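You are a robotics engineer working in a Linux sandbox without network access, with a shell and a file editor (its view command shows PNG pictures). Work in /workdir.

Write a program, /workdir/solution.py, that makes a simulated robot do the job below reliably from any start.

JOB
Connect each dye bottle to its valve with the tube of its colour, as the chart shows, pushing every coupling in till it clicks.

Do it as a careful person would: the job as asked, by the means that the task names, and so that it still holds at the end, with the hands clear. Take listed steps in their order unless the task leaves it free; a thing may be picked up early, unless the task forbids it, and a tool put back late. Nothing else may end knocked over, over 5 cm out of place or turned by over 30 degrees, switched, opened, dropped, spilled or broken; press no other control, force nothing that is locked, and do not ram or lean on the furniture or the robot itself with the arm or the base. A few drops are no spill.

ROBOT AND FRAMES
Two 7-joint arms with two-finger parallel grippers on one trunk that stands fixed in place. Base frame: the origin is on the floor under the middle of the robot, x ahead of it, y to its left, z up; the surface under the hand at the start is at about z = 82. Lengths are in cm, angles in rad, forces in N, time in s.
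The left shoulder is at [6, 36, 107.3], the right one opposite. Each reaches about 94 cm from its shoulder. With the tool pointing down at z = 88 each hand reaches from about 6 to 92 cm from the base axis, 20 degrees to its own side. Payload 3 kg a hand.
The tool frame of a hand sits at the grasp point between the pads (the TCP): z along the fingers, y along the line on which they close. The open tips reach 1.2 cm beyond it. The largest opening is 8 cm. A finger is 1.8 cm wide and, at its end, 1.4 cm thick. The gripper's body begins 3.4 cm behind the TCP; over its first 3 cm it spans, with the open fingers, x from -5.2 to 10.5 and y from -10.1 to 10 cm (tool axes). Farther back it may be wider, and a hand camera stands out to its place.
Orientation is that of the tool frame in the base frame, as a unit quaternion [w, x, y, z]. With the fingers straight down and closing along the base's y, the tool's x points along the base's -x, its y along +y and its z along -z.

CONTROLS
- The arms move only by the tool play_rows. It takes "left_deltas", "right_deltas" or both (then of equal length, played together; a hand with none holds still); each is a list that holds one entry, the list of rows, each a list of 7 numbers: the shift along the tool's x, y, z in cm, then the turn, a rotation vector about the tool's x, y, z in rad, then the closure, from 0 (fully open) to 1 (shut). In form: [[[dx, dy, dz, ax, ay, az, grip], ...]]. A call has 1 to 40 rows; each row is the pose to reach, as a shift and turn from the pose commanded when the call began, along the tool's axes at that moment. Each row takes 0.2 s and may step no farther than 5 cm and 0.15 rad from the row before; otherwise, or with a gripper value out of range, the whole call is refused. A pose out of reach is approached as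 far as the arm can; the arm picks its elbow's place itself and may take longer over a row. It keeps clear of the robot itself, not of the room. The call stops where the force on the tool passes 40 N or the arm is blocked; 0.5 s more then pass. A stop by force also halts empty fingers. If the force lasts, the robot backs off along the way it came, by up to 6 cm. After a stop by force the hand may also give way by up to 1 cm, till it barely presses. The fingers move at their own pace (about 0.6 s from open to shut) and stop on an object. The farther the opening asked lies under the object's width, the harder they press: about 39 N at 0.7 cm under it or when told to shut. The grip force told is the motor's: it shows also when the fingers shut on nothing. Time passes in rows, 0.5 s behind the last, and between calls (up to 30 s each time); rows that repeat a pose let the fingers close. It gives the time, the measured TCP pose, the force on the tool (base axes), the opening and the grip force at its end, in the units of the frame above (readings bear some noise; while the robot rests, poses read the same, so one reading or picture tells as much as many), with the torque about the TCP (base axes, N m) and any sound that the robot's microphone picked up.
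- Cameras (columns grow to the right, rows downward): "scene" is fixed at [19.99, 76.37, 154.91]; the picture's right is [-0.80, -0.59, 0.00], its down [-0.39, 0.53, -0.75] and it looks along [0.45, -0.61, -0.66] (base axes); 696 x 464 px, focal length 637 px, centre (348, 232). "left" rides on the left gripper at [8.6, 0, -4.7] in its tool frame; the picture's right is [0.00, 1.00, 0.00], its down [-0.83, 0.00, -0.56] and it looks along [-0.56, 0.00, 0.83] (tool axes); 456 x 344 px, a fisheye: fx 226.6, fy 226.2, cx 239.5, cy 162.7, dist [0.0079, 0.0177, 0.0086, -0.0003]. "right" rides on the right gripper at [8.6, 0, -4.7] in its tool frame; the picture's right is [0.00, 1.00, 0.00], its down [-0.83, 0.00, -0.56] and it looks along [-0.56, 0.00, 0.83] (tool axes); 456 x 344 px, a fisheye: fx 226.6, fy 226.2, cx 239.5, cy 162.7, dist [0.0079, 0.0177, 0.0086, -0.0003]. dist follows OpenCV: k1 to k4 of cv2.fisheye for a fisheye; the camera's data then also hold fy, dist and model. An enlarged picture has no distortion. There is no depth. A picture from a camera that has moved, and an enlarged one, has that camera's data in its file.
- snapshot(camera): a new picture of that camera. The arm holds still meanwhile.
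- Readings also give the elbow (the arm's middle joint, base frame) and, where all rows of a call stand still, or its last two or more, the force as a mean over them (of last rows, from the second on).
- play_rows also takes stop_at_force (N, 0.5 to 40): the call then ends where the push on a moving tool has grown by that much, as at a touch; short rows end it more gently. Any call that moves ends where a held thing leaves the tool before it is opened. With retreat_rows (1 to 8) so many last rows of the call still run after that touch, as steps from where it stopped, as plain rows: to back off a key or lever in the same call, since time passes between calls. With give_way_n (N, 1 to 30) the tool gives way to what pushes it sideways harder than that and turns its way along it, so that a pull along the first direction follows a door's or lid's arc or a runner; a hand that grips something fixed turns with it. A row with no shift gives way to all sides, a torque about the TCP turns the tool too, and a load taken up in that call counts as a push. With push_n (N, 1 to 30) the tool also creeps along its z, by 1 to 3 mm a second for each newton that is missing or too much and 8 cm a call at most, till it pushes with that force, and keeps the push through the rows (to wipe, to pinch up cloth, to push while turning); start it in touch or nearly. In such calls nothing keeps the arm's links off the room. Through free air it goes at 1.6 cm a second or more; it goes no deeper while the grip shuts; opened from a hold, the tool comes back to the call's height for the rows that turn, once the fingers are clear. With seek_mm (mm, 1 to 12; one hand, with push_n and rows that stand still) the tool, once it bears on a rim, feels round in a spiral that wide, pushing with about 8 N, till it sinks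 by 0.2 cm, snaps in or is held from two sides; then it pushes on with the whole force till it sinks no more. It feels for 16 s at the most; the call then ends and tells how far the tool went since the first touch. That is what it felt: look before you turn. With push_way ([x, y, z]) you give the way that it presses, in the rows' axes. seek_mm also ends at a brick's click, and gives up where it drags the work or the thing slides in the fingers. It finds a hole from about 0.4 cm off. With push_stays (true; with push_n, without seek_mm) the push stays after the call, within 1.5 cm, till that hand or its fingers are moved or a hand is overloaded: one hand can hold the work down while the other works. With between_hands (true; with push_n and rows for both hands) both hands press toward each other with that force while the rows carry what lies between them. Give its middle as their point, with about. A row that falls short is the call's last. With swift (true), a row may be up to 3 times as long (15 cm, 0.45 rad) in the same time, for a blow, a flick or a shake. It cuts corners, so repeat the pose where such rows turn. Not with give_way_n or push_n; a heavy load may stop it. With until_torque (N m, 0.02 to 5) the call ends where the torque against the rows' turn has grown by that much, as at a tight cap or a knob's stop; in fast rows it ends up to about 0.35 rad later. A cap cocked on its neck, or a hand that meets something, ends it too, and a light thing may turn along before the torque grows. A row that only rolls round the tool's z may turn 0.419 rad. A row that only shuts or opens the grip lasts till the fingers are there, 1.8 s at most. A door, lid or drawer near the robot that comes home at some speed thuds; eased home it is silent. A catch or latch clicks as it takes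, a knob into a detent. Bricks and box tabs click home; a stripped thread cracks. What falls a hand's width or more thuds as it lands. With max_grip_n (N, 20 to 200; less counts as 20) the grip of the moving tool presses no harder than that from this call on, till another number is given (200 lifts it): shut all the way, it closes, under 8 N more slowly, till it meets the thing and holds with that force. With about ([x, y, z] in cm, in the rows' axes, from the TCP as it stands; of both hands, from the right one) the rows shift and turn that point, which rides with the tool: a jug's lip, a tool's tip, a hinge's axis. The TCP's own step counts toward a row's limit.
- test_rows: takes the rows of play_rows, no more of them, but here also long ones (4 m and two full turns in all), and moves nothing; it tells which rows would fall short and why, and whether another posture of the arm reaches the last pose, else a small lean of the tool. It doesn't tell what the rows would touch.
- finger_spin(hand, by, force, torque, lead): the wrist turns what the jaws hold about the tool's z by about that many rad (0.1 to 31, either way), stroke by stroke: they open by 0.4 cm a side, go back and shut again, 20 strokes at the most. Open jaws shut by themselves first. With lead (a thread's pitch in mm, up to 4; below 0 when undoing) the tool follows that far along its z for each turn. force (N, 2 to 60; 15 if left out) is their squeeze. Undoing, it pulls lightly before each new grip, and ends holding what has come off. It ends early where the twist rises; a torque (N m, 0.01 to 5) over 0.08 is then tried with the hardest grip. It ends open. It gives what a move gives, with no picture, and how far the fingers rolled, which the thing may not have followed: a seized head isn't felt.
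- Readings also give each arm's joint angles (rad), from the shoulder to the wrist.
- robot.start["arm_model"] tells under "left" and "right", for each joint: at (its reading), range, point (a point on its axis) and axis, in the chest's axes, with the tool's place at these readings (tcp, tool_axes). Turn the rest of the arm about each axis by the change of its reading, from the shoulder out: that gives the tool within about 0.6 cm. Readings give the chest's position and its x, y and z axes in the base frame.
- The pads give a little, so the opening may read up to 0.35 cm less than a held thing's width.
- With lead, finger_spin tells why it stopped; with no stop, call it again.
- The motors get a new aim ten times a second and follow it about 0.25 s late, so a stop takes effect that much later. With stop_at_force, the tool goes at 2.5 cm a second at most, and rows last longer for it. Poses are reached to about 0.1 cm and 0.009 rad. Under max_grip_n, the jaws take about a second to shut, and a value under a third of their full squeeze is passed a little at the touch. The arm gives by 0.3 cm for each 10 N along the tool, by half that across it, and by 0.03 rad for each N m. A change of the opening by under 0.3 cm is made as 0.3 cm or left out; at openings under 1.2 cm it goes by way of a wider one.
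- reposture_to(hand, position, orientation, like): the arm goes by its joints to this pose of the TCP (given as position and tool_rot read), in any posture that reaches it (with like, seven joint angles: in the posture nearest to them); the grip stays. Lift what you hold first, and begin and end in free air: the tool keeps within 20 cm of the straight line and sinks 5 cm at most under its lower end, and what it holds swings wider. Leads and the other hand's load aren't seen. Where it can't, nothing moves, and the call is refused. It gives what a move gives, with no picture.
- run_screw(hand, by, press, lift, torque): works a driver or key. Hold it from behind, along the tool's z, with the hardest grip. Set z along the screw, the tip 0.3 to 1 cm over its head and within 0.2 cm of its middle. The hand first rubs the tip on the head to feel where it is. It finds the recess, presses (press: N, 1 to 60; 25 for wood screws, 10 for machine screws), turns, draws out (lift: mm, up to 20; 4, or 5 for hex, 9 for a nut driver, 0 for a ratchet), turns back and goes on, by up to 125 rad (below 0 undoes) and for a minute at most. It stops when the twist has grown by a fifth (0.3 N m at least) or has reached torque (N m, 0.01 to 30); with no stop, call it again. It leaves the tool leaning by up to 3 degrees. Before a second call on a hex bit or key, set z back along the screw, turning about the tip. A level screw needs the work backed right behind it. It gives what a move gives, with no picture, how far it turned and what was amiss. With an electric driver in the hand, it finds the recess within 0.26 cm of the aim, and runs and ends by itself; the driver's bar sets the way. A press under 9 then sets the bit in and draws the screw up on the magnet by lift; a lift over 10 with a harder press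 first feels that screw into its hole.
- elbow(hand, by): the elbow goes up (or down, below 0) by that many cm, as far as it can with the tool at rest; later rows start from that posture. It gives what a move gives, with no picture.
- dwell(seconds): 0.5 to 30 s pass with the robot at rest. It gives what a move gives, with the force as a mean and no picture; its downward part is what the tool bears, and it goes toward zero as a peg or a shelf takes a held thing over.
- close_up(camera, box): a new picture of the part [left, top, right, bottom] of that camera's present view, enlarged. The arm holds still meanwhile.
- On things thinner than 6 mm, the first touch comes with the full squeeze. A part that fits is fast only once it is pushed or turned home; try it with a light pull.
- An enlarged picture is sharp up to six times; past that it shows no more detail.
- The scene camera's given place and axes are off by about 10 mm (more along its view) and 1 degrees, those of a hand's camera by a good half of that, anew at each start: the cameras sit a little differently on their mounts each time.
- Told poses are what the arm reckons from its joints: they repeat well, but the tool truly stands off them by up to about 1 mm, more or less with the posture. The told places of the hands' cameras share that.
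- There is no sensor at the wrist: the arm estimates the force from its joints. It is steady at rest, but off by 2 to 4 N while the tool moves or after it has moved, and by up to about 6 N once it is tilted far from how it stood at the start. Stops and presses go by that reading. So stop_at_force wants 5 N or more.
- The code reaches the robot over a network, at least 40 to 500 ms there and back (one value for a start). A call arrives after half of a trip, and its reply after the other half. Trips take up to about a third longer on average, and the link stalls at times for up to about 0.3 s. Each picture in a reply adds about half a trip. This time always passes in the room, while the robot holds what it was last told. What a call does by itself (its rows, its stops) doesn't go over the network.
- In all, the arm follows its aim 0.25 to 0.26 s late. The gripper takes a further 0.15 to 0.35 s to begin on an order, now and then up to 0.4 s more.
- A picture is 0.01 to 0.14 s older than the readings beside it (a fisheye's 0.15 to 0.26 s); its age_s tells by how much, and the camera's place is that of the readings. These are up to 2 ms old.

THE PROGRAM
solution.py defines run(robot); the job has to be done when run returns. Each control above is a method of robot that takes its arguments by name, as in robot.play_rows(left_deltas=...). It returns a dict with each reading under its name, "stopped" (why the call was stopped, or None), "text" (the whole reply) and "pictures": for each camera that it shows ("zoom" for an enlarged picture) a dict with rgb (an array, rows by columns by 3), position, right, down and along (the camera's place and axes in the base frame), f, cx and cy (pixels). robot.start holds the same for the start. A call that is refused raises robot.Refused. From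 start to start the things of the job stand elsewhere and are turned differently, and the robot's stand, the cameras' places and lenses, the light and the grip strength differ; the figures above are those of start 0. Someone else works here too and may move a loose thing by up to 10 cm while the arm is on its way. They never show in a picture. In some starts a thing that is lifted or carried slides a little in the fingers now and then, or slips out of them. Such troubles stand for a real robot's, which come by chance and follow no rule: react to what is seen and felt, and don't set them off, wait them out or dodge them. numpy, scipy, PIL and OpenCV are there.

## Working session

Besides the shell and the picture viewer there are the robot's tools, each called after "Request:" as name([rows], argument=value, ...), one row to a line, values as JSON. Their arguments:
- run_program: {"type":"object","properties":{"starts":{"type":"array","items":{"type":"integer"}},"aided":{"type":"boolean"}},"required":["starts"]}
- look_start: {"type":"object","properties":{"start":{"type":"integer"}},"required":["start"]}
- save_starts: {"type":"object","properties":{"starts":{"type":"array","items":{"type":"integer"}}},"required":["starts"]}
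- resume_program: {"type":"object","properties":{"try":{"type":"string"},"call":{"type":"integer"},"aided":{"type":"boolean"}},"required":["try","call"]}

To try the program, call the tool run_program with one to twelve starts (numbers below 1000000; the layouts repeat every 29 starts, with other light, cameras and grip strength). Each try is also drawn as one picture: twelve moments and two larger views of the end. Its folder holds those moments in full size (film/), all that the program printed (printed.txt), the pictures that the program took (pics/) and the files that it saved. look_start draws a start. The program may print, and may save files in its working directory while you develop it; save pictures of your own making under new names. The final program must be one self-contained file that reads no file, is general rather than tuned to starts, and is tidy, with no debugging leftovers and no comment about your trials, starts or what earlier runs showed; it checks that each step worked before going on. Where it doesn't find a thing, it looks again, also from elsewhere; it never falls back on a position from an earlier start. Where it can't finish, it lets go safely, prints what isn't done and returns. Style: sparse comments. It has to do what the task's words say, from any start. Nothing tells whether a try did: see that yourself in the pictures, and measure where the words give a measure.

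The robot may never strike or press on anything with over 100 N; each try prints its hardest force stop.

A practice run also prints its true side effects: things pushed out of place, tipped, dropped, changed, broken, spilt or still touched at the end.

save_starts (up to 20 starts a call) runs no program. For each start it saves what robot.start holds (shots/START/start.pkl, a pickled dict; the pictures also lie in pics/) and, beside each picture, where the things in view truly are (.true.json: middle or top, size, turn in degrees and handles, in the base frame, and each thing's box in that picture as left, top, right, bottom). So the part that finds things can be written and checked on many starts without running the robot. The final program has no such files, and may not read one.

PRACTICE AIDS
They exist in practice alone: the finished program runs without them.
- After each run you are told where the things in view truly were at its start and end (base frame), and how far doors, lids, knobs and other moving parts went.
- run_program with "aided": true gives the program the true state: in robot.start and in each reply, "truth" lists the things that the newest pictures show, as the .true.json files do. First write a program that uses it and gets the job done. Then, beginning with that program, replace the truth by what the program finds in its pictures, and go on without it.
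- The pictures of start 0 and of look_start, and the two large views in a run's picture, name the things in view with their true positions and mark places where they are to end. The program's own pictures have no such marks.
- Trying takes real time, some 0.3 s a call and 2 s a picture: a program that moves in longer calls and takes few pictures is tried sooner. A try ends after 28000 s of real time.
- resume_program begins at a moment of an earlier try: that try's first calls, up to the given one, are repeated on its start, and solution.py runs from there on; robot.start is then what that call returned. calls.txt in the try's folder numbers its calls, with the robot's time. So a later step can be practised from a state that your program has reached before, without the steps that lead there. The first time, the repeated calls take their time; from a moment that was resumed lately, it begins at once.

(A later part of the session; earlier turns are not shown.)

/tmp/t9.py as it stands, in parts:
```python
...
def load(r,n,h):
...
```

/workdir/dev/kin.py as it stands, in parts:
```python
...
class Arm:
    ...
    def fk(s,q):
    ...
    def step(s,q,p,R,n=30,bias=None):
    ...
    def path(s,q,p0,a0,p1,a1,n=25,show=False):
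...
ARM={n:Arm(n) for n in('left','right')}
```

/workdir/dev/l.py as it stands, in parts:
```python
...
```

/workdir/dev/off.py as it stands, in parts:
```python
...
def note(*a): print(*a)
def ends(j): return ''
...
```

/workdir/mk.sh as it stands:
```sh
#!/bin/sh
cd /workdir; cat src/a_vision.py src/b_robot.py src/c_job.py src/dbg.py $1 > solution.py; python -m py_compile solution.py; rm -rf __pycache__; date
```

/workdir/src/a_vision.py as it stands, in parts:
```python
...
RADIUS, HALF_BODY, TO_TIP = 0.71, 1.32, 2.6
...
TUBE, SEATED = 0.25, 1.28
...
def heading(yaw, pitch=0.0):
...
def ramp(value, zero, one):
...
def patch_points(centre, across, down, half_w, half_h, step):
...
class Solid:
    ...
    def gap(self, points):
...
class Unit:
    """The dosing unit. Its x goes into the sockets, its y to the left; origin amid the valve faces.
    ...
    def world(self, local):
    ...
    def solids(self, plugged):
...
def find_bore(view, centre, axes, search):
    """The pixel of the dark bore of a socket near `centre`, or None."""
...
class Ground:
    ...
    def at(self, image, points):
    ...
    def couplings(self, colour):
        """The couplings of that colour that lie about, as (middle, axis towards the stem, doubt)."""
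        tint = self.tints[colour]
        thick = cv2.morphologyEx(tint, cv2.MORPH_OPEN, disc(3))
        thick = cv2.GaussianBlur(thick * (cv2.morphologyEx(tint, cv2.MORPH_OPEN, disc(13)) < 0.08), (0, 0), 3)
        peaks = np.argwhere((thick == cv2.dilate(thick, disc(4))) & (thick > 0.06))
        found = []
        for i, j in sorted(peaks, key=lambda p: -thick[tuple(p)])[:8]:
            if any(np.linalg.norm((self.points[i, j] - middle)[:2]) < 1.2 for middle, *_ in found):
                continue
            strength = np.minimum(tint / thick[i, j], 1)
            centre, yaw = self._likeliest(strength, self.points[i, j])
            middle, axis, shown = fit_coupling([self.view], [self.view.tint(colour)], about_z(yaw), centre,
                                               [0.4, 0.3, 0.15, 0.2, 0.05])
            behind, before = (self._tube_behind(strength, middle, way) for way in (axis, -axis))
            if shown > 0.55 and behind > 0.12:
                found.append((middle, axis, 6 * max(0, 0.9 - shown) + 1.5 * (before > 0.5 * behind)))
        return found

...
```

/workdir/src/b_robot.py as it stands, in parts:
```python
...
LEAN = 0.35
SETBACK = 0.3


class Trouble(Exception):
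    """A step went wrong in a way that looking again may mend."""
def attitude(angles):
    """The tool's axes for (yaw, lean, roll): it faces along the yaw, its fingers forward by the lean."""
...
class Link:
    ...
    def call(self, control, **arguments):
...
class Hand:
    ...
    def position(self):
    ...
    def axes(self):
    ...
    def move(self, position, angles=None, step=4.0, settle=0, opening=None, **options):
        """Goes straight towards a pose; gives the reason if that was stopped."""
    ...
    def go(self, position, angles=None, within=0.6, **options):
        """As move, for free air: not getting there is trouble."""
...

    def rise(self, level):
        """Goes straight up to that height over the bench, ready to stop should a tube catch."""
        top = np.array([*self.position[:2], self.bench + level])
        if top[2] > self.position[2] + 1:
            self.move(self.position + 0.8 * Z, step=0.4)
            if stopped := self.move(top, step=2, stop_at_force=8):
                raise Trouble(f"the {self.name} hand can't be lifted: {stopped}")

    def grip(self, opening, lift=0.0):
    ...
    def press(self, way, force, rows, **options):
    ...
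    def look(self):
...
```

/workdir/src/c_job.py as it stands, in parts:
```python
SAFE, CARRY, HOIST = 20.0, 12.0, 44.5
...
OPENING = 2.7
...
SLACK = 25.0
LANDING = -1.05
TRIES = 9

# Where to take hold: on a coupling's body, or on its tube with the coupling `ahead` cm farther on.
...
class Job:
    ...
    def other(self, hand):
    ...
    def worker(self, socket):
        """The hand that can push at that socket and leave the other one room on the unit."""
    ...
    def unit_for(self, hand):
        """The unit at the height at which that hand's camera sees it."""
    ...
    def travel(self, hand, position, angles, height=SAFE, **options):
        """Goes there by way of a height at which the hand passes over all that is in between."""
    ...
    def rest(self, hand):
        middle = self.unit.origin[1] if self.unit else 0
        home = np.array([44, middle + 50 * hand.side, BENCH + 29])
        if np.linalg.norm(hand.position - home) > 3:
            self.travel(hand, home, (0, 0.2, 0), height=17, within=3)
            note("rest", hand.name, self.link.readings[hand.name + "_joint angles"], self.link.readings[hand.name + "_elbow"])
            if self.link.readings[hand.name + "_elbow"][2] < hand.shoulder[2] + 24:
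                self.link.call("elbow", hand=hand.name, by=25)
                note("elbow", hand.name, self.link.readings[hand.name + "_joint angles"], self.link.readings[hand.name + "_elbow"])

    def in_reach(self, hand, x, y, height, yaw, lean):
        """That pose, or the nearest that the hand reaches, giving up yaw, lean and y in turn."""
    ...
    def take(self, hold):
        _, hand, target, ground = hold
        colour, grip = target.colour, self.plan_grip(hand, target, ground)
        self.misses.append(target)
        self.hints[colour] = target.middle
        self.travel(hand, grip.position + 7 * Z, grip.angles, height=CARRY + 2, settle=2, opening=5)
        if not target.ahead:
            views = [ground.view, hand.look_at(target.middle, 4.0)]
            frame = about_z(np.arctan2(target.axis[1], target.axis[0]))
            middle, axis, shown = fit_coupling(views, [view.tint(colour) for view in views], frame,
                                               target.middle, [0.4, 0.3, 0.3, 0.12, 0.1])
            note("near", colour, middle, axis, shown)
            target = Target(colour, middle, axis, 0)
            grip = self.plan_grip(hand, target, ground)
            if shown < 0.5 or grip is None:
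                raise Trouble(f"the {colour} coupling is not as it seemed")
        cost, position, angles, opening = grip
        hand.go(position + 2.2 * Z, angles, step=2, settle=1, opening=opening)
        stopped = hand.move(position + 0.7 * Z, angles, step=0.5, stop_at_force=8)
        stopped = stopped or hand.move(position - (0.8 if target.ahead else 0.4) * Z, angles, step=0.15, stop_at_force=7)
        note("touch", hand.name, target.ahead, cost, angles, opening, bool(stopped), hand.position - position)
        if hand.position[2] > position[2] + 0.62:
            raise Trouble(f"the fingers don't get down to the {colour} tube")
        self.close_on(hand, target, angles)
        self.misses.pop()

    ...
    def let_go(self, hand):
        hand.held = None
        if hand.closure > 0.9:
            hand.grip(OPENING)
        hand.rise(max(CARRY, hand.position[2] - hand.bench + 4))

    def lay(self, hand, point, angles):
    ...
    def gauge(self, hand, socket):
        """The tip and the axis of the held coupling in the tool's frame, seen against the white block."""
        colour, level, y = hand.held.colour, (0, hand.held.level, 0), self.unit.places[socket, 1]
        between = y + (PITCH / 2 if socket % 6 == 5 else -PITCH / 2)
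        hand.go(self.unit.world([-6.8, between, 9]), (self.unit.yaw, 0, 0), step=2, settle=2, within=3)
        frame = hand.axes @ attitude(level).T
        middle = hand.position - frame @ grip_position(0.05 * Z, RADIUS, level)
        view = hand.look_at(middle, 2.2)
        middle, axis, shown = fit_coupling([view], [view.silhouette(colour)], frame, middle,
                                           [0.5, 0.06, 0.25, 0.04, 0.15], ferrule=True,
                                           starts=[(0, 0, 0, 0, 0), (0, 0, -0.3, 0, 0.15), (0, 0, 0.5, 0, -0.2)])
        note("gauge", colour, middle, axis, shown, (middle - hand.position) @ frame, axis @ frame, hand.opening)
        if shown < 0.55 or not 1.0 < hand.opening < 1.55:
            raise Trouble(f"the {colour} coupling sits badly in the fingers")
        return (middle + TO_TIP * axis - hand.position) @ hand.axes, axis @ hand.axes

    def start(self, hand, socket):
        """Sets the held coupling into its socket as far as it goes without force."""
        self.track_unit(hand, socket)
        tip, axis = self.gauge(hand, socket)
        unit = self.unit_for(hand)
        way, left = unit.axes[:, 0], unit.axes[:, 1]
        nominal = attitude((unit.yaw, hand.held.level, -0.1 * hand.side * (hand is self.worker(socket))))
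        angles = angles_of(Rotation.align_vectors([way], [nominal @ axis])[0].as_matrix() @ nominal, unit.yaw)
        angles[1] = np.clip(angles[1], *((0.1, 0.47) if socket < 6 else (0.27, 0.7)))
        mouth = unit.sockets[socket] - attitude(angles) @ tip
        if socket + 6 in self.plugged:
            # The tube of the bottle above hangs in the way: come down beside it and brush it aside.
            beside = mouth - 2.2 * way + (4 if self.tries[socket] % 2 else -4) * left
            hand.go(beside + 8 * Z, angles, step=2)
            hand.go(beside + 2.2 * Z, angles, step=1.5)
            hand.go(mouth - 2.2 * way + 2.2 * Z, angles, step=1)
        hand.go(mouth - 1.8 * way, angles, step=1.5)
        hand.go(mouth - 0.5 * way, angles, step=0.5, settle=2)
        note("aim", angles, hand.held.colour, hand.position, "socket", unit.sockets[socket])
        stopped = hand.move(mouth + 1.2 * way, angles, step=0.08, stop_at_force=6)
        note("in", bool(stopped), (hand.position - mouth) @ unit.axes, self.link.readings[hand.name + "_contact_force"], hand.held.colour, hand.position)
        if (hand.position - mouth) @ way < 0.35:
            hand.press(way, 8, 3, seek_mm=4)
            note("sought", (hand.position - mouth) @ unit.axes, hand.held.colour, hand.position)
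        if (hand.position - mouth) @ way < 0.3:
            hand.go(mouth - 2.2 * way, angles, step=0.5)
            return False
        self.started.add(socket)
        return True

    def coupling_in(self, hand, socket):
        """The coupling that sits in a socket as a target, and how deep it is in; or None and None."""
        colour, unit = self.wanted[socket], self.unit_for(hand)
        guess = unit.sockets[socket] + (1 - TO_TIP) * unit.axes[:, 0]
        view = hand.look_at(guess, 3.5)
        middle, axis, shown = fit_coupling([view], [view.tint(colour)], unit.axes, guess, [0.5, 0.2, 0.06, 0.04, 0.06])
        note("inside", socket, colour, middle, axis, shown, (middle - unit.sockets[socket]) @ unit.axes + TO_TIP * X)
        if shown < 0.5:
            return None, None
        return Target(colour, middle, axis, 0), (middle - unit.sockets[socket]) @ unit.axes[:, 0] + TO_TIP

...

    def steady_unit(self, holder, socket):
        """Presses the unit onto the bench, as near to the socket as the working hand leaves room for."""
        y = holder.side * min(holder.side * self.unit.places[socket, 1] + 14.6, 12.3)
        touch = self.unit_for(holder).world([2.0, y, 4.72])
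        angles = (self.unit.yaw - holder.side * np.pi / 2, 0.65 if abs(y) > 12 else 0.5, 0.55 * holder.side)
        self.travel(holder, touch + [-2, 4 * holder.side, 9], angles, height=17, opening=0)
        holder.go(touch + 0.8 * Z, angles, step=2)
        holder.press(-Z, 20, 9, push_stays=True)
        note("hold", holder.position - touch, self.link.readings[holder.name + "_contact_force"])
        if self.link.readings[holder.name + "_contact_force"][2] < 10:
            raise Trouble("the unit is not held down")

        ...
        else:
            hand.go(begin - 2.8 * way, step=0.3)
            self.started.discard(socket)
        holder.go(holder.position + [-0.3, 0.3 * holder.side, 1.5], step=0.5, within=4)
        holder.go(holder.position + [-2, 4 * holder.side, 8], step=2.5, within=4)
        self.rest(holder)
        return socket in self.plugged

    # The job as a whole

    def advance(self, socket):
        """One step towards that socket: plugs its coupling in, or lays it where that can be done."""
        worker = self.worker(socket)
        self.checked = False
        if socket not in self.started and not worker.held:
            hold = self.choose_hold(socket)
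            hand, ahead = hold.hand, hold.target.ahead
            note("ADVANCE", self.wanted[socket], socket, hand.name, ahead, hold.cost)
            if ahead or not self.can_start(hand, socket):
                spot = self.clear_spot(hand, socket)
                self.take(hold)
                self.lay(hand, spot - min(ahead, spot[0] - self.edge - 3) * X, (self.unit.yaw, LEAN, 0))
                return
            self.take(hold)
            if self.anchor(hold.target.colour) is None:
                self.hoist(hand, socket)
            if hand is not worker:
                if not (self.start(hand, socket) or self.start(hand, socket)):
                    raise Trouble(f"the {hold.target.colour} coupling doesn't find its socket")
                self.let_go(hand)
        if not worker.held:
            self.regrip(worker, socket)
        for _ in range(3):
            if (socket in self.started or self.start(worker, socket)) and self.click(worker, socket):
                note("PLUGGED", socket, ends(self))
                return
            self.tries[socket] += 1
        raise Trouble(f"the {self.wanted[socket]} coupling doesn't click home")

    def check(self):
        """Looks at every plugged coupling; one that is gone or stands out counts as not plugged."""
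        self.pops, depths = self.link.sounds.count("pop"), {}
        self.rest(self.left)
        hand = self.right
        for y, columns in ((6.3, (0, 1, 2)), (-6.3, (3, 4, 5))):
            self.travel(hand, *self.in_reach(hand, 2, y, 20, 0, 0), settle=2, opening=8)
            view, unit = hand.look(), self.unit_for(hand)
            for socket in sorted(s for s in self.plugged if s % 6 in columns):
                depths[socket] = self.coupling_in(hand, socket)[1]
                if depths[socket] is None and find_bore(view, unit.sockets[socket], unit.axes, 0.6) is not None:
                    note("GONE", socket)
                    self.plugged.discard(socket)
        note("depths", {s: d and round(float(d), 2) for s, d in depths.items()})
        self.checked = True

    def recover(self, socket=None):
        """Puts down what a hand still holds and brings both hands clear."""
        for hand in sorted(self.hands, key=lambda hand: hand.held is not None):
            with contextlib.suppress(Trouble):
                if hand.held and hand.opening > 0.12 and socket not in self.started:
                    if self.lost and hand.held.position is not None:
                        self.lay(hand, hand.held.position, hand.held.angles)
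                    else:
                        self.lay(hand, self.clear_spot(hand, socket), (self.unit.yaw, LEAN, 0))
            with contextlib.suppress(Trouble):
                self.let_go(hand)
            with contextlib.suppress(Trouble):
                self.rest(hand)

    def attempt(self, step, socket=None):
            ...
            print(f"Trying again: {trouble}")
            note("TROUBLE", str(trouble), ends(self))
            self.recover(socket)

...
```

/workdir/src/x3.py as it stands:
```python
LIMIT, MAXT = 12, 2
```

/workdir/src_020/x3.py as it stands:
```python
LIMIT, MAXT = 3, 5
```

View /workdir/pics/m2.png

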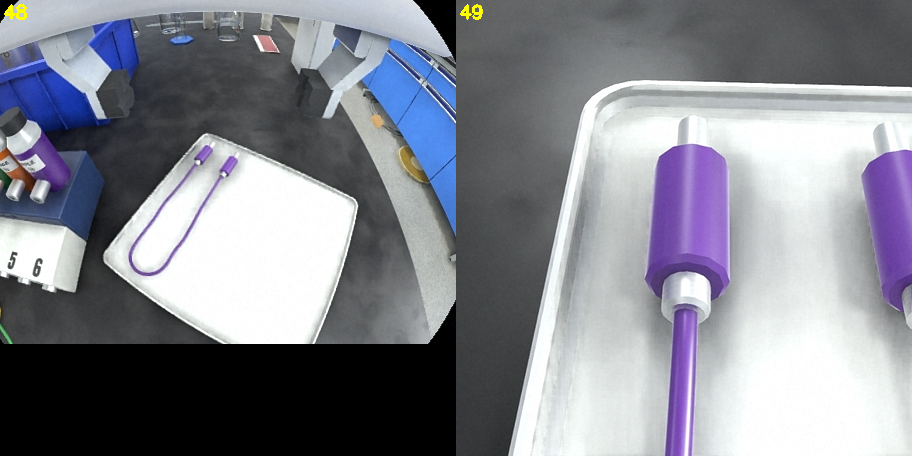

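```bash
cd /workdir && cat > /tmp/t30.py <<'EOF'
exec(open('/workdir/dev/kin.py').read())
L=pickle.load(open('/tmp/layouts.pkl','rb'))
like=np.array([0,-.6,0,2.6,0,1,0])
a=ARM['right']
q,_=a.step(np.array([-2.269, -1.0, 2.173, 1.473, 0.798, 0.932, 0.295]),np.array([79.9,-25.6,85.3]),attitude((-.55,.32,0)))
t,R,P,A=a.fk(q); u=Unit([59.1,1.8,84.6],0); S=u.solids([])
print('failed case',[round(min(s.gap(P[5]+k*A[5]) for s in S),1) for k in (-8,-4,0,4,8)],A[5])
for s in range(29):
    o,yaw,th=L[s]; u=Unit(o,yaw); S=u.solids([]); row=[]
    for name,c in (('right','purple'),('left','yellow')):
        a=ARM[name]; side=1 if name=='left' else -1
        R=[t for (n,_),t in th.items() if n==('red' if c=='purple' else c)+' coupling']
        if not R: continue
        e=max(R,key=lambda t:t['centre'][1]); y=np.radians((e['yaw']+180)%180-90); p=np.array(e['centre'])+8*heading(y+np.pi/2)*(c=='purple')+.7*Z
        p0=np.array([44,o[1]+50*side,111]); q,e=a.path(a.step(like,p0,attitude((0,.2,0)))[0],p0,(0,.2,0),p,(y,.25,0))
        t,R,P,A=a.fk(q); row.append((name,[round(float(min(s.gap(P[5]+k*A[5]) for s in S)),1) for k in (-8,0,8)],round(float(A[5][1]),1)))
    print(s,row)
EOF
python /tmp/t30.py
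```

```text
failed case [np.float64(19.4), np.float64(15.5), np.float64(11.6), np.float64(7.8), np.float64(4.4)] [ 0.24  0.97 -0.1 ]
0 [('right', [23.6, 16.3, 10.1], 0.9), ('left', [19.1, 21.2, 25.7], 0.9)]
1 [('right', [25.6, 20.2, 16.9], 1.0), ('left', [19.7, 21.3, 25.5], 0.9)]
2 [('right', [22.3, 18.5, 17.6], 1.0), ('left', [22.3, 23.7, 27.5], 0.8)]
3 [('right', [21.3, 16.7, 14.7], 1.0), ('left', [19.1, 21.3, 25.9], 0.9)]
4 [('right', [18.9, 14.2, 12.8], 1.0), ('left', [21.7, 22.7, 25.9], 0.7)]
5 [('right', [26.2, 22.8, 21.9], 0.7), ('left', [20.7, 22.5, 26.2], 0.8)]
6 [('right', [25.2, 20.1, 17.0], 0.9), ('left', [19.9, 21.6, 25.9], 0.9)]
7 [('right', [23.3, 19.0, 17.5], 1.0), ('left', [20.6, 22.8, 25.7], 0.7)]
8 [('right', [21.6, 17.2, 15.8], 1.0), ('left', [21.0, 23.0, 26.0], 0.7)]
9 [('right', [20.7, 18.3, 16.5], 0.8), ('left', [18.4, 20.9, 25.7], 1.0)]
10 [('right', [22.8, 18.1, 14.9], 1.0), ('left', [20.7, 22.1, 24.3], 0.7)]
11 [('right', [25.8, 21.3, 19.3], 1.0), ('left', [21.2, 22.2, 22.5], 0.5)]
12 [('right', [22.9, 16.5, 11.9], 1.0), ('left', [21.6, 22.9, 25.4], 0.7)]
13 [('right', [19.3, 19.2, 18.5], 0.6), ('left', [19.2, 22.8, 28.3], 1.0)]
14 [('right', [21.1, 16.3, 13.7], 1.0), ('left', [23.0, 24.0, 25.2], 0.6)]
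15 [('right', [22.6, 17.2, 14.5], 1.0), ('left', [19.0, 20.9, 24.6], 0.9)]
16 [('right', [21.1, 17.8, 16.6], 0.9), ('left', [18.6, 20.9, 25.6], 1.0)]
17 [('right', [24.3, 18.2, 14.1], 0.9), ('left', [19.1, 21.2, 25.7], 0.9)]
18 [('right', [19.5, 12.8, 8.0], 1.0), ('left', [20.1, 22.5, 26.3], 0.8)]
19 [('right', [23.5, 18.6, 15.2], 0.9), ('left', [20.5, 22.5, 25.7], 0.8)]
20 [('right', [23.8, 18.6, 16.0], 1.0), ('left', [20.7, 23.3, 28.1], 0.9)]
21 [('right', [24.9, 18.4, 13.4], 0.9), ('left', [21.5, 22.2, 25.5], 0.8)]
22 [('right', [20.3, 14.7, 12.0], 1.0), ('left', [20.8, 22.6, 24.4], 0.7)]
23 [('right', [22.4, 18.7, 18.0], 1.0), ('left', [21.4, 23.3, 25.3], 0.7)]
24 [('right', [20.0, 16.1, 14.8], 1.0), ('left', [22.4, 23.6, 25.9], 0.7)]
25 [('right', [23.4, 18.0, 14.8], 1.0), ('left', [19.1, 21.8, 25.7], 0.8)]
26 [('right', [18.5, 15.8, 13.3], 0.9), ('left', [22.7, 24.1, 25.2], 0.6)]
27 [('right', [21.3, 15.3, 11.8], 1.0), ('left', [18.7, 20.6, 25.1], 0.9)]
28 [('right', [25.1, 20.6, 16.8], 0.9), ('left', [18.9, 21.2, 25.6], 0.9)]
```

```bash
cd /workdir && cp -r src src_021 && python - <<'EOF'
def sub(path, old, new):
    s=open(path).read(); assert s.count(old)==1,(path,old,s.count(old)); open(path,'w').write(s.replace(old,new))
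A,B,C='src/a_vision.py','src/b_robot.py','src/c_job.py'
sub(A,'''                found.append((middle, axis, 6 * max(0, 0.9 - shown) + 1.5 * (before > 0.5 * behind)))
''','''                body, tube = (self.at(tint, patch_points(middle - back * axis, axis, np.cross(Z, axis), 0.8, 1.3, 0.2))
                              for back in (0, 3.3))
                slim = ramp(body.sum() / (tube.sum() + 1e-6), 2.4, 1.4)
                found.append((middle, axis, 6 * max(0, 0.9 - shown) + 1.5 * (before > 0.5 * behind) + 2 * slim))
''')
sub(B,'''SETBACK = 0.3
''','''SETBACK = 0.3
ELBOW_UP = [0, -0.6, 0, 2.6, 0, 1.0, 0]
ELBOW_OUT = [1.5, -1.1, -1.3, 2.6, -1.0, 1.2, 0.5]
''')
sub(B,'''    def rise(self, level):''','''    def take_posture(self, like):
        """Swings the elbow, with the tool staying where it is."""
        pose = [self.link.readings[self.name + key] for key in ("_position", "_tool_rot", "_joint angles")]
        if np.abs(np.subtract(pose[2], like)[[0, 2]]).max() > 0.3:
            self.link.call("reposture_to", hand=self.name, position=pose[0], orientation=pose[1], like=like)
            note("posture", self.name, pose[2], self.link.readings[self.name + "_joint angles"], self.position - pose[0])

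    def rise(self, level):''')
sub(C,'''            self.travel(hand, home, (0, 0.2, 0), height=17, within=3)
            note("rest", hand.name, self.link.readings[hand.name + "_joint angles"], self.link.readings[hand.name + "_elbow"])
            if self.link.readings[hand.name + "_elbow"][2] < hand.shoulder[2] + 24:
                self.link.call("elbow", hand=hand.name, by=25)
                note("elbow", hand.name, self.link.readings[hand.name + "_joint angles"], self.link.readings[hand.name + "_elbow"])
''','''            self.travel(hand, home, (0, 0.2, 0), height=17, within=12, opening=None if hand.held else 8)
            hand.take_posture(ELBOW_UP)
            if np.linalg.norm(hand.position - home) > 3:
                hand.go(home, (0, 0.2, 0), within=3)
''')
sub(C,'''        if hand.closure > 0.9:
            hand.grip(OPENING)
        hand.rise(max(CARRY, hand.position[2] - hand.bench + 4))
''','''        if hand.closure > 0.9:
            hand.grip(OPENING)
            hand.rise(max(CARRY, hand.position[2] - hand.bench + 4))
''')
sub(C,'''    def start(self, hand, socket):
        """Sets the held coupling into its socket as far as it goes without force."""
''','''    def aim(self, hand, socket):
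        """Brings the held coupling before its socket; gives the pose at which its tip is at the mouth."""
''')
sub(C,'''        return (middle + TO_TIP * axis - hand.position) @ hand.axes''','''        return (middle + TO_TIP * axis - DROOP * frame[:, 2] - hand.position) @ hand.axes''')
sub(C,'''LANDING = -1.05
''','''LANDING = -1.05
DROOP = 0.09
''')
s=open(C).read()
i=s.index('        hand.go(mouth - 0.5 * way, angles, step=0.5, settle=2)'); k=s.index('    def coupling_in')
s=s[:i]+'''        return mouth, angles

    def set_in(self, hand, socket, mouth, angles):
        """Sets the held coupling into its socket as far as it goes without force."""
        way = self.unit.axes[:, 0]

        def depth():
            return (hand.position - mouth) @ way

        hand.go(mouth - 0.5 * way, angles, step=0.5, settle=2)
        note("aim", angles, hand.held.colour, hand.position, "socket", self.unit_for(hand).sockets[socket], self.link.readings[hand.name + "_joint angles"])
        stopped = hand.move(mouth + 1.2 * way, angles, step=0.08, stop_at_force=6)
        note("in", bool(stopped), (hand.position - mouth) @ self.unit.axes, self.link.readings[hand.name + "_contact_force"], hand.held.colour, hand.position)
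        if depth() < 0.35:
            hand.press(way, 7, 6)
            note("pressed", (hand.position - mouth) @ self.unit.axes, self.link.readings[hand.name + "_contact_force"], hand.held.colour, hand.position)
        if depth() < 0.35:
            hand.press(way, 8, 3, seek_mm=4)
            note("sought", (hand.position - mouth) @ self.unit.axes, hand.held.colour, hand.position)
            if depth() > 0.3 and hand is self.worker(socket):
                # Seeking leaves the coupling cocked in the fingers: let it settle in the socket.
                hand.grip(2.0)
                hand.grip(0)
        if depth() < 0.3:
            hand.go(mouth - 2.2 * way, angles, step=0.5)
            return False
        self.started.add(socket)
        return True

'''+s[k:]
i=s.index('    def steady_unit'); k=s.index('    # The job as a whole')
s=s[:i]+'''    @contextlib.contextmanager
    def unit_held(self, holder, socket):
        """Presses the unit onto the bench, as near to the socket as the working hand leaves room for."""
        y = holder.side * min(holder.side * self.unit.places[socket, 1] + 14.6, 12.3)
        touch = self.unit_for(holder).world([2.0, y, 4.72])
        angles = (self.unit.yaw - holder.side * np.pi / 2, 0.65 if abs(y) > 12 else 0.5, 0.55 * holder.side)
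        holder.take_posture(ELBOW_OUT)
        self.travel(holder, touch + [-2, 4 * holder.side, 9], angles, height=17, opening=0)
        holder.go(touch + 0.8 * Z, angles, step=2)
        holder.press(-Z, 24, 9, push_stays=True)
        note("hold", holder.position - touch, self.link.readings[holder.name + "_contact_force"], self.link.readings[holder.name + "_joint angles"])
        if self.link.readings[holder.name + "_contact_force"][2] < 10:
            raise Trouble("the unit is not held down")
        yield
        holder.go(holder.position + [-0.3, 0.3 * holder.side, 1.5], step=0.5, within=4)
        holder.go(holder.position + [-2, 4 * holder.side, 8], step=2.5, within=4)
        self.rest(holder)

    def click(self, hand, socket):
        """Pushes a started coupling home and lets go, or draws it out again if it doesn't click."""
        begin, way, heard = hand.position, self.unit.axes[:, 0], len(self.link.sounds)
        for force, depth in ((22, 1.3), (30, 1.7)):
            stopped = hand.move(begin + depth * way, step=0.06, stop_at_force=force)
            note("push", force, bool(stopped), self.link.sounds[heard:], (hand.position - begin) @ self.unit.axes, self.link.readings[hand.name + "_contact_force"], hand.held.colour, hand.position)
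            if self.link.sounds[heard:][-1:] == ["snap"]:
                self.started.discard(socket)
                self.plugged.add(socket)
                return self.let_go(hand)
        hand.go(begin - 2.8 * way, step=0.3)
        self.started.discard(socket)

'''+s[k:]
open(C,'w').write(s)
sub(C,'''                if not (self.start(hand, socket) or self.start(hand, socket)):
''','''                if not any(self.set_in(hand, socket, *self.aim(hand, socket)) for _ in range(2)):
''')
sub(C,'''            if (socket in self.started or self.start(worker, socket)) and self.click(worker, socket):
                note("PLUGGED", socket, ends(self))
''','''            pose = None if socket in self.started else self.aim(worker, socket)
            with self.unit_held(self.other(worker), socket):
                if pose is None or self.set_in(worker, socket, *pose):
                    self.click(worker, socket)
            if socket in self.plugged:
                note("PLUGGED", socket, ends(self))
''')
sub(C,'''            note("TROUBLE", str(trouble), ends(self))''','''            note("TROUBLE", str(trouble), ends(self), [self.link.readings[h.name + "_joint angles"] for h in self.hands])''')
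sub(C,'''        note("touch", hand.name, target.ahead, cost, angles, opening, bool(stopped), hand.position - position)''','''        note("touch", hand.name, target.ahead, cost, angles, opening, bool(stopped), hand.position - position, self.link.readings[hand.name + "_joint angles"])''')
EOF
cat > src/x4.py <<'EOF'
LIMIT, MAXT = 1, 0
EOF
./mk.sh src/x4.py; python - <<'EOF'
import pickle
d=pickle.load(open('/workdir/runs/021_start0/p049.pkl','rb')); print({k:type(v).__name__ for k,v in d.items()})
EOF
```

```text
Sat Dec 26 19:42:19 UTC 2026
{'stopped': 'NoneType', 'text': 'str', 'time': 'float', 'left_position': 'list', 'left_tool_rot': 'list', 'left_contact_force': 'list', 'left_torque': 'list', 'left_gripper_width': 'float', 'left_grip_force': 'float', 'left_joint angles': 'list', 'left_elbow': 'list', 'right_position': 'list', 'right_tool_rot': 'list', 'right_contact_force': 'list', 'right_torque': 'list', 'right_gripper_width': 'float', 'right_grip_force': 'float', 'right_joint angles': 'list', 'right_elbow': 'list', 'chest position': 'list', 'chest axes': 'list', 'truth': 'list', 'pictures': 'dict', 'arm_model': 'dict', "left joints allow a turn about the tool's z of": 'list', 'left_mean force': 'list', 'right_mean force': 'list', "right joints allow a turn about the tool's z of": 'list', 'taken': 'str', '3.46 times; it has an f, cx and cy of its own': 'str', '4.15 times; it has an f, cx and cy of its own': 'str', 'stopped in row 9 (left hand)': 'str', 'the left tool went since the first touch': 'list', 'stopped in row 3 (left hand)': 'str', 'right_still pressing with': 'int', 'heard': 'str', 'stopped in row 17 (left hand)': 'str', '3.35 times; it has an f, cx and cy of its own': 'str', '4.18 times; it has an f, cx and cy of its own': 'str', 'stopped in row 11 (left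 hand)': 'str', 'stopped in row 15 (left hand)': 'str', '3.33 times; it has an f, cx and cy of its own': 'str', 'stopped in row 8 (right hand)': 'str', '4.03 times; it has an f, cx and cy of its own': 'str', 'the right tool went since the first touch': 'list', 'stopped in row 3 (right hand)': 'str', '3.23 times; it has an f, cx and cy of its own': 'str', '4.07 times; it has an f, cx and cy of its own': 'str', 'stopped in row 9 (right hand)': 'str', 'left_still pressing with': 'int', 'stopped in row 16 (right hand)': 'str', '3.32 times; it has an f, cx and cy of its own': 'str', 'stopped in row 16 (left hand)': 'str', 'stopped in row 24 (left hand)': 'str', '3.36 times; it has an f, cx and cy of its own': 'str', 'stopped in row 8 (left hand)': 'str', 'stops so far': 'int', 'stopped in row 2 (left hand)': 'str', '3.91 times; it has an f, cx and cy of its own': 'str', 'stopped in row 1 (left hand)': 'str', '3.92 times; it has an f, cx and cy of its own': 'str', 'stopped in row 14 (left hand)': 'str', '3.40 times; it has an f, cx and cy of its own': 'str'}
```

Request:
run_program(starts=[13], aided=true)

```text
start 13: the program ran to its end; ended at 155 s after 87 calls; force stops 0; side effects: none; picture: runs/022_start13/film.png
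truly, at the start (base frame, cm): red tube middle [45.7, -21.1, 82.8]; red coupling middle [56.1, -18.8, 83.2], turned -89.0 degrees; red coupling middle [56.2, -22.8, 83.2], turned -89.0 degrees; yellow tube middle [41.9, 31.0, 82.8]; yellow coupling middle [52.5, 32.6, 83.2], turned -93.0 degrees; yellow coupling middle [52.3, 28.6, 83.2], turned -93.0 degrees; blue tube middle [42.7, 47.0, 82.8]; blue coupling middle [53.3, 48.5, 83.2], turned -93.0 degrees; blue coupling middle [53.1, 44.5, 83.2], turned -93.0 degrees; green tube middle [45.8, -29.0, 82.8]; green coupling middle [56.3, -26.8, 83.2], turned -89.0 degrees; green coupling middle [56.3, -30.8, 83.2], turned -89.0 degrees; orange tube middle [42.3, 39.0, 82.8]; orange coupling middle [52.9, 40.5, 83.2], turned -93.0 degrees; orange coupling middle [52.7, 36.6, 83.2], turned -93.0 degrees; purple tube middle [45.5, -13.1, 82.8]
truly, at the end (base frame, cm): red tube middle [45.7, -21.1, 82.8]; red coupling middle [56.1, -18.8, 83.2], turned -89.0 degrees; red coupling middle [56.2, -22.8, 83.2], turned -89.0 degrees; yellow tube middle [35.1, 15.3, 82.7]; yellow coupling middle [48.5, 17.5, 84.5], turned -90.0 degrees; yellow coupling middle [37.0, 2.6, 82.7], turned -149.0 degrees; blue tube middle [42.8, 46.6, 82.8]; blue coupling middle [53.4, 48.4, 83.2], turned -90.0 degrees; blue coupling middle [53.2, 44.4, 83.2], turned -90.0 degrees; green tube middle [45.8, -29.0, 82.8]; green coupling middle [56.3, -26.8, 83.2], turned -89.0 degrees; green coupling middle [56.3, -30.8, 83.2], turned -89.0 degrees; orange tube middle [42.4, 38.5, 82.8]; orange coupling middle [53.0, 40.4, 83.2], turned -90.0 degrees; orange coupling middle [52.7, 36.4, 83.2], turned -90.0 degrees; purple tube middle [45.5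, -13.1, 82.8]
Not done: the yellow tube is not connected to its bottle.
Not done: the green tube is not connected to valve 2.
Not done: the green tube is not connected to its bottle.
Not done: the red tube is not connected to valve 3.
Not done: the red tube is not connected to its bottle.
Not done: the purple tube is not connected to valve 4.
Not done: the purple tube is not connected to its bottle.
Not done: the blue tube is not connected to valve 5.
Not done: the blue tube is not connected to its bottle.
Not done: the orange tube is not connected to valve 6.
Not done: the orange tube is not connected to its bottle.
time 155.0 troubles 0 1 snaps 0 pops
```

```bash
cd /workdir; python dev/l.py 022_start13 "." 0 400 260 | cut -c1-260; tail -32 runs/022_start13/calls.txt | cut -c1-150
```

```text
#1 p0 t1 rough [49.5,6,84.6] .8
#15 p6 t19 posture left [-.113,-.51,-.387,2.492,-.115,.949,-.415] [-.115,-.51,-.386,2.494,-.119,.948,-.412] [-.01,.03,-.03]
#17 p6 t22 survey right [-.08,-28.06,17.35]
#18 p7 t22 hints {'red': [7,-28],'green': [7,-36],'purple': [7,-20]}
#35 p14 t47 survey left [.03,28.02,17.32]
#36 p15 t47 hints {'red': [7,-28],'green': [7,-36],'purple': [7,-20],'orange': [3,32],'yellow': [3,24],'blue': [4,40]}
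#36 p15 t47 scene [49.14,6.81,84.61] 82.01 81.9
#37 p15 t50 survey left [-.02,23.58,17.46]
#38 p16 t50 seen yellow [52.33,32.4,83.09] [1,-.04,.01] [3.11,25.6,-1.53] 0 False [.09,.2] TRUE ([52.5,32.6,83.2],-3,0)
#38 p16 t50 seen yellow [52.14,28.4,83.07] [1,-.04,.01] [2.93,21.6,-1.54] 0 True [1,1] TRUE ([52.3,28.6,83.2],-3,0)
#38 p16 t50 ADVANCE yellow 0 left 0 .09 TRUE ([52.5,32.6,83.2],-3,0) ([52.3,28.6,83.2],-3,0)
#41 p17 t53 near yellow [52.11,32.45,83.42] [1,-.05,0] 1 TRUE ([52.5,32.6,83.2],-3,0)
#44 p17 t58 touch left 0 .1 [-.05,.25,0] 2.92 False [.02,.04,-.17] [-.086,.197,.099,2.674,-.307,.026,.26]
#45 p17 t60 width 1.28
#50 p17 t74 top [-8.07,-8.54,41.9] [-1.06,.71,0] yel(-11,-8,10.1,-42) yel(-8,-9,44.3,-59)
#52 p17 t79 landed [-12.28,-1.63,10.15] [-1.05,.25,0] blu(4,38,1.2,0) blu(4,42,1.2,0) gre(7,-34,1.2,1) gre(7,-38,1.2,1) ora(3,30,1.2,0) ora(4,34,1.2,0) red(7,-26,1.2,1) red(7,-30,1.2,1) yel(-12,-2,12.1,-60) yel(-13,-5,.7,-57)
#54 p18 t82 track [.06,-.02,0] .21 [0,2,3,4,5,9,10,11] 12 3 False
#56 p19 t84 gauge yellow [42.65,15.06,92.97] [.97,-.01,-.23] .85 [.45,-.08,-.62] [1,0,.02] 1.28 TRUE ([43,15.2,92.8],-1,14)
#58 p19 t88 posture right [.01,-.66,-.192,2.634,-.103,.96,-.101] [.92,-1.101,-.876,2.566,-.853,1.323,.503] [.04,.05,.01]
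#62 p19 t98 hold [.01,-.08,.15] [1.2,-2.1,23.3] [2.55,-.922,-1.953,2.218,-2.128,.45,.421]
#63 p19 t100 aim [.01,.23,-.1] yellow [45.6,17.44,85.36] socket [49.17,17.29,84.61] [-.15,.133,.469,2.724,-.564,.059,.883] TRUE ([46.4,17.4,84.7],0,1)
#64 p19 t103 in True [.13,.03,.01] [-1.8,2.6,-1.3] yellow [46.27,17.46,85.33] TRUE ([47.1,17.5,84.6],0,1)
#65 p19 t105 pressed [.3,.03,.03] [-6.3,3.1,.8] yellow [46.44,17.46,85.35] TRUE ([47.3,17.5,84.6],0,1)
#66 p19 t110 reply l went: [.38,-.02,.06] sank
#66 p19 t110 sought [.68,.02,.05] yellow [46.82,17.45,85.37] TRUE ([47.6,17.5,84.7],1,2)
#69 p19 t118 push 22 True [] [.03,0,-.03] [-5.6,2.3,1.7] yellow [46.95,17.43,85.39] TRUE ([47.6,17.4,84.6],1,-1)
#70 p19 t124 reply l heard: snap
#70 p19 t124 push 30 True ['snap'] [.93,.04,-.15] [5.2,3.4,-1.1] yellow [47.85,17.47,85.27] TRUE ([48.5,17.5,84.5],1,-3)
#77 p19 t140 posture right [.899,-1.084,-.867,2.564,-.836,1.316,.485] [-.065,-.656,-.126,2.634,-.058,.963,-.143] [0,-.05,.01]
#77 p19 t140 PLUGGED 0 yel(-12,-4,.7,-59)
#80 p19 t146 posture left [-.529,-.478,-.007,2.501,.122,.946,-.592] [-.089,-.525,-.408,2.501,-.136,.948,-.389] [-.02,.01,.01]
#83 p21 t150 inside 0 yellow [48.05,17.53,84.59] [1,.01,-.04] 1 [1.48,.25,.09] TRUE ([48.5,17.5,84.5],0,-2)
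#85 p22 t152 depths {0: 1.48}
56 84.0 s close_up
57 86.2 s play_rows
58 88.5 s reposture_to
59 92.7 s play_rows
60 94.0 s play_rows
61 95.8 s play_rows
62 98.2 s play_rows
63 99.8 s play_rows
64 102.9 s play_rows
65 104.7 s play_rows
66 110.1 s play_rows
67 111.9 s play_rows
68 113.7 s play_rows
69 117.9 s play_rows
70 123.5 s play_rows
71 125.7 s play_rows
72 126.7 s play_rows
73 130.5 s play_rows
74 131.9 s play_rows
75 133.4 s play_rows
76 137.6 s play_rows
77 139.9 s reposture_to
78 141.0 s play_rows
79 144.0 s play_rows
80 145.5 s reposture_to
81 149.6 s play_rows
82 149.7 s snapshot
83 149.8 s close_up
84 151.8 s play_rows
85 151.9 s snapshot
86 155.0 s play_rows
87 155.1 s snapshot
```

```bash
cd /workdir && for r in runs/01[89]_* runs/02*; do echo $r $(stat -c %y $r/solution.py | cut -c12-19) $(stat -c %y $r/p001.pkl | cut -c12-19) $(stat -c %y $r/log.txt | cut -c12-19) $(tail -1 $r/calls.txt); done; nproc; grep -n "push\|reply" runs/022_start13/log.txt | cut -c1-250
```

```text
runs/018_start0 16:36:04 16:36:13 16:40:30 84 127.7 s snapshot
runs/019_start0 16:45:47 16:45:57 16:49:23 67 104.5 s snapshot
runs/019_start13 16:45:51 16:45:59 16:50:55 68 122.0 s snapshot
runs/019_start2 16:45:51 16:46:01 16:47:37 43 60.4 s snapshot
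runs/020_start0 17:08:08 17:08:16 17:32:39 302 552.3 s snapshot
runs/020_start13 17:08:12 17:08:20 17:15:20 114 188.9 s play_rows
runs/020_start18 17:08:08 17:08:19 17:20:36 183 411.4 s close_up
runs/020_start2 17:08:12 17:08:20 17:44:11 378 760.9 s play_rows
runs/020_start24 17:08:59 17:09:08 17:22:57 206 369.8 s play_rows
runs/020_start27 17:09:01 17:09:10 17:22:09 208 387.7 s snapshot
runs/021_start0 18:32:42 18:32:49 18:58:49 315 632.7 s snapshot
runs/021_start13 18:32:45 18:32:52 18:36:12 86 132.9 s snapshot
runs/021_start2 18:32:45 18:32:52 19:27:30 586 1242.4 s snapshot
runs/022_start13 19:44:31 19:44:43 19:53:59 87 155.1 s snapshot
2
24:#66 p19 t110    reply l the left tool went since the first touch: [0.38, -0.02, 0.06] stopped in row 3 (left hand): it sank and bears again, or is held from two sides
26:#69 p19 t118 push 22 True [] [0.03, -0.0, -0.03] [-5.6, 2.3, 1.7] yellow [46.95, 17.43, 85.39] TRUE ([47.6, 17.4, 84.6], 1.0, -1)
27:#70 p19 t124    reply l heard: snap
28:#70 p19 t124 push 30 True ['snap'] [0.93, 0.04, -0.15] [5.2, 3.4, -1.1] yellow [47.85, 17.47, 85.27] TRUE ([48.5, 17.5, 84.5], 1.0, -3)
```

```bash
cd /workdir && python - <<'EOF'
def sub(path, old, new):
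    s=open(path).read(); assert s.count(old)==1,(path,old,s.count(old)); open(path,'w').write(s.replace(old,new))
C='src/c_job.py'
sub(C,'((22, 1.3), (30, 1.7))','((26, 1.3), (32, 1.7))')
s=open(C).read()
i=s.index('    def check(self)'); k=s.index('    def recover')
s=s[:i]+'''    def check(self):
        """Looks at every plugged coupling; one that is gone or stands out counts as not plugged."""
        self.pops, hand, depths = self.link.sounds.count("pop"), self.right, {}
        self.rest(self.left)
        for y in (6.3, -6.3, 12, 0, -12):
            unsure = [s for s in sorted(self.plugged - set(depths)) if abs(self.unit.places[s, 1] - y) < 7]
            if not unsure:
                continue
            self.travel(hand, *self.in_reach(hand, 2, y, 20, 0, 0), settle=2, opening=8)
            view, unit = hand.look(), self.unit_for(hand)
            for socket in unsure:
                target, depth = self.coupling_in(hand, socket)
                if target:
                    depths[socket] = depth
                elif find_bore(view, unit.sockets[socket], unit.axes, 0.6) is not None:
                    note("GONE", socket)
                    self.plugged.discard(socket)
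        note("depths", {s: round(float(d), 2) for s, d in sorted(depths.items())}, "unseen", self.plugged - set(depths))
        for socket, depth in depths.items():
            if depth < np.median([SEATED, *(d for s, d in depths.items() if s // 6 == socket // 6)]) - 0.42:
                note("LOOSE", socket)
                self.plugged.discard(socket)
                self.started.add(socket)
        self.checked = True

'''+s[k:]
open(C,'w').write(s)
EOF
echo "LIMIT, MAXT = 12, 5" > src/x3.py; ./mk.sh src/x3.py
```

```text
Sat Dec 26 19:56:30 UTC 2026
```

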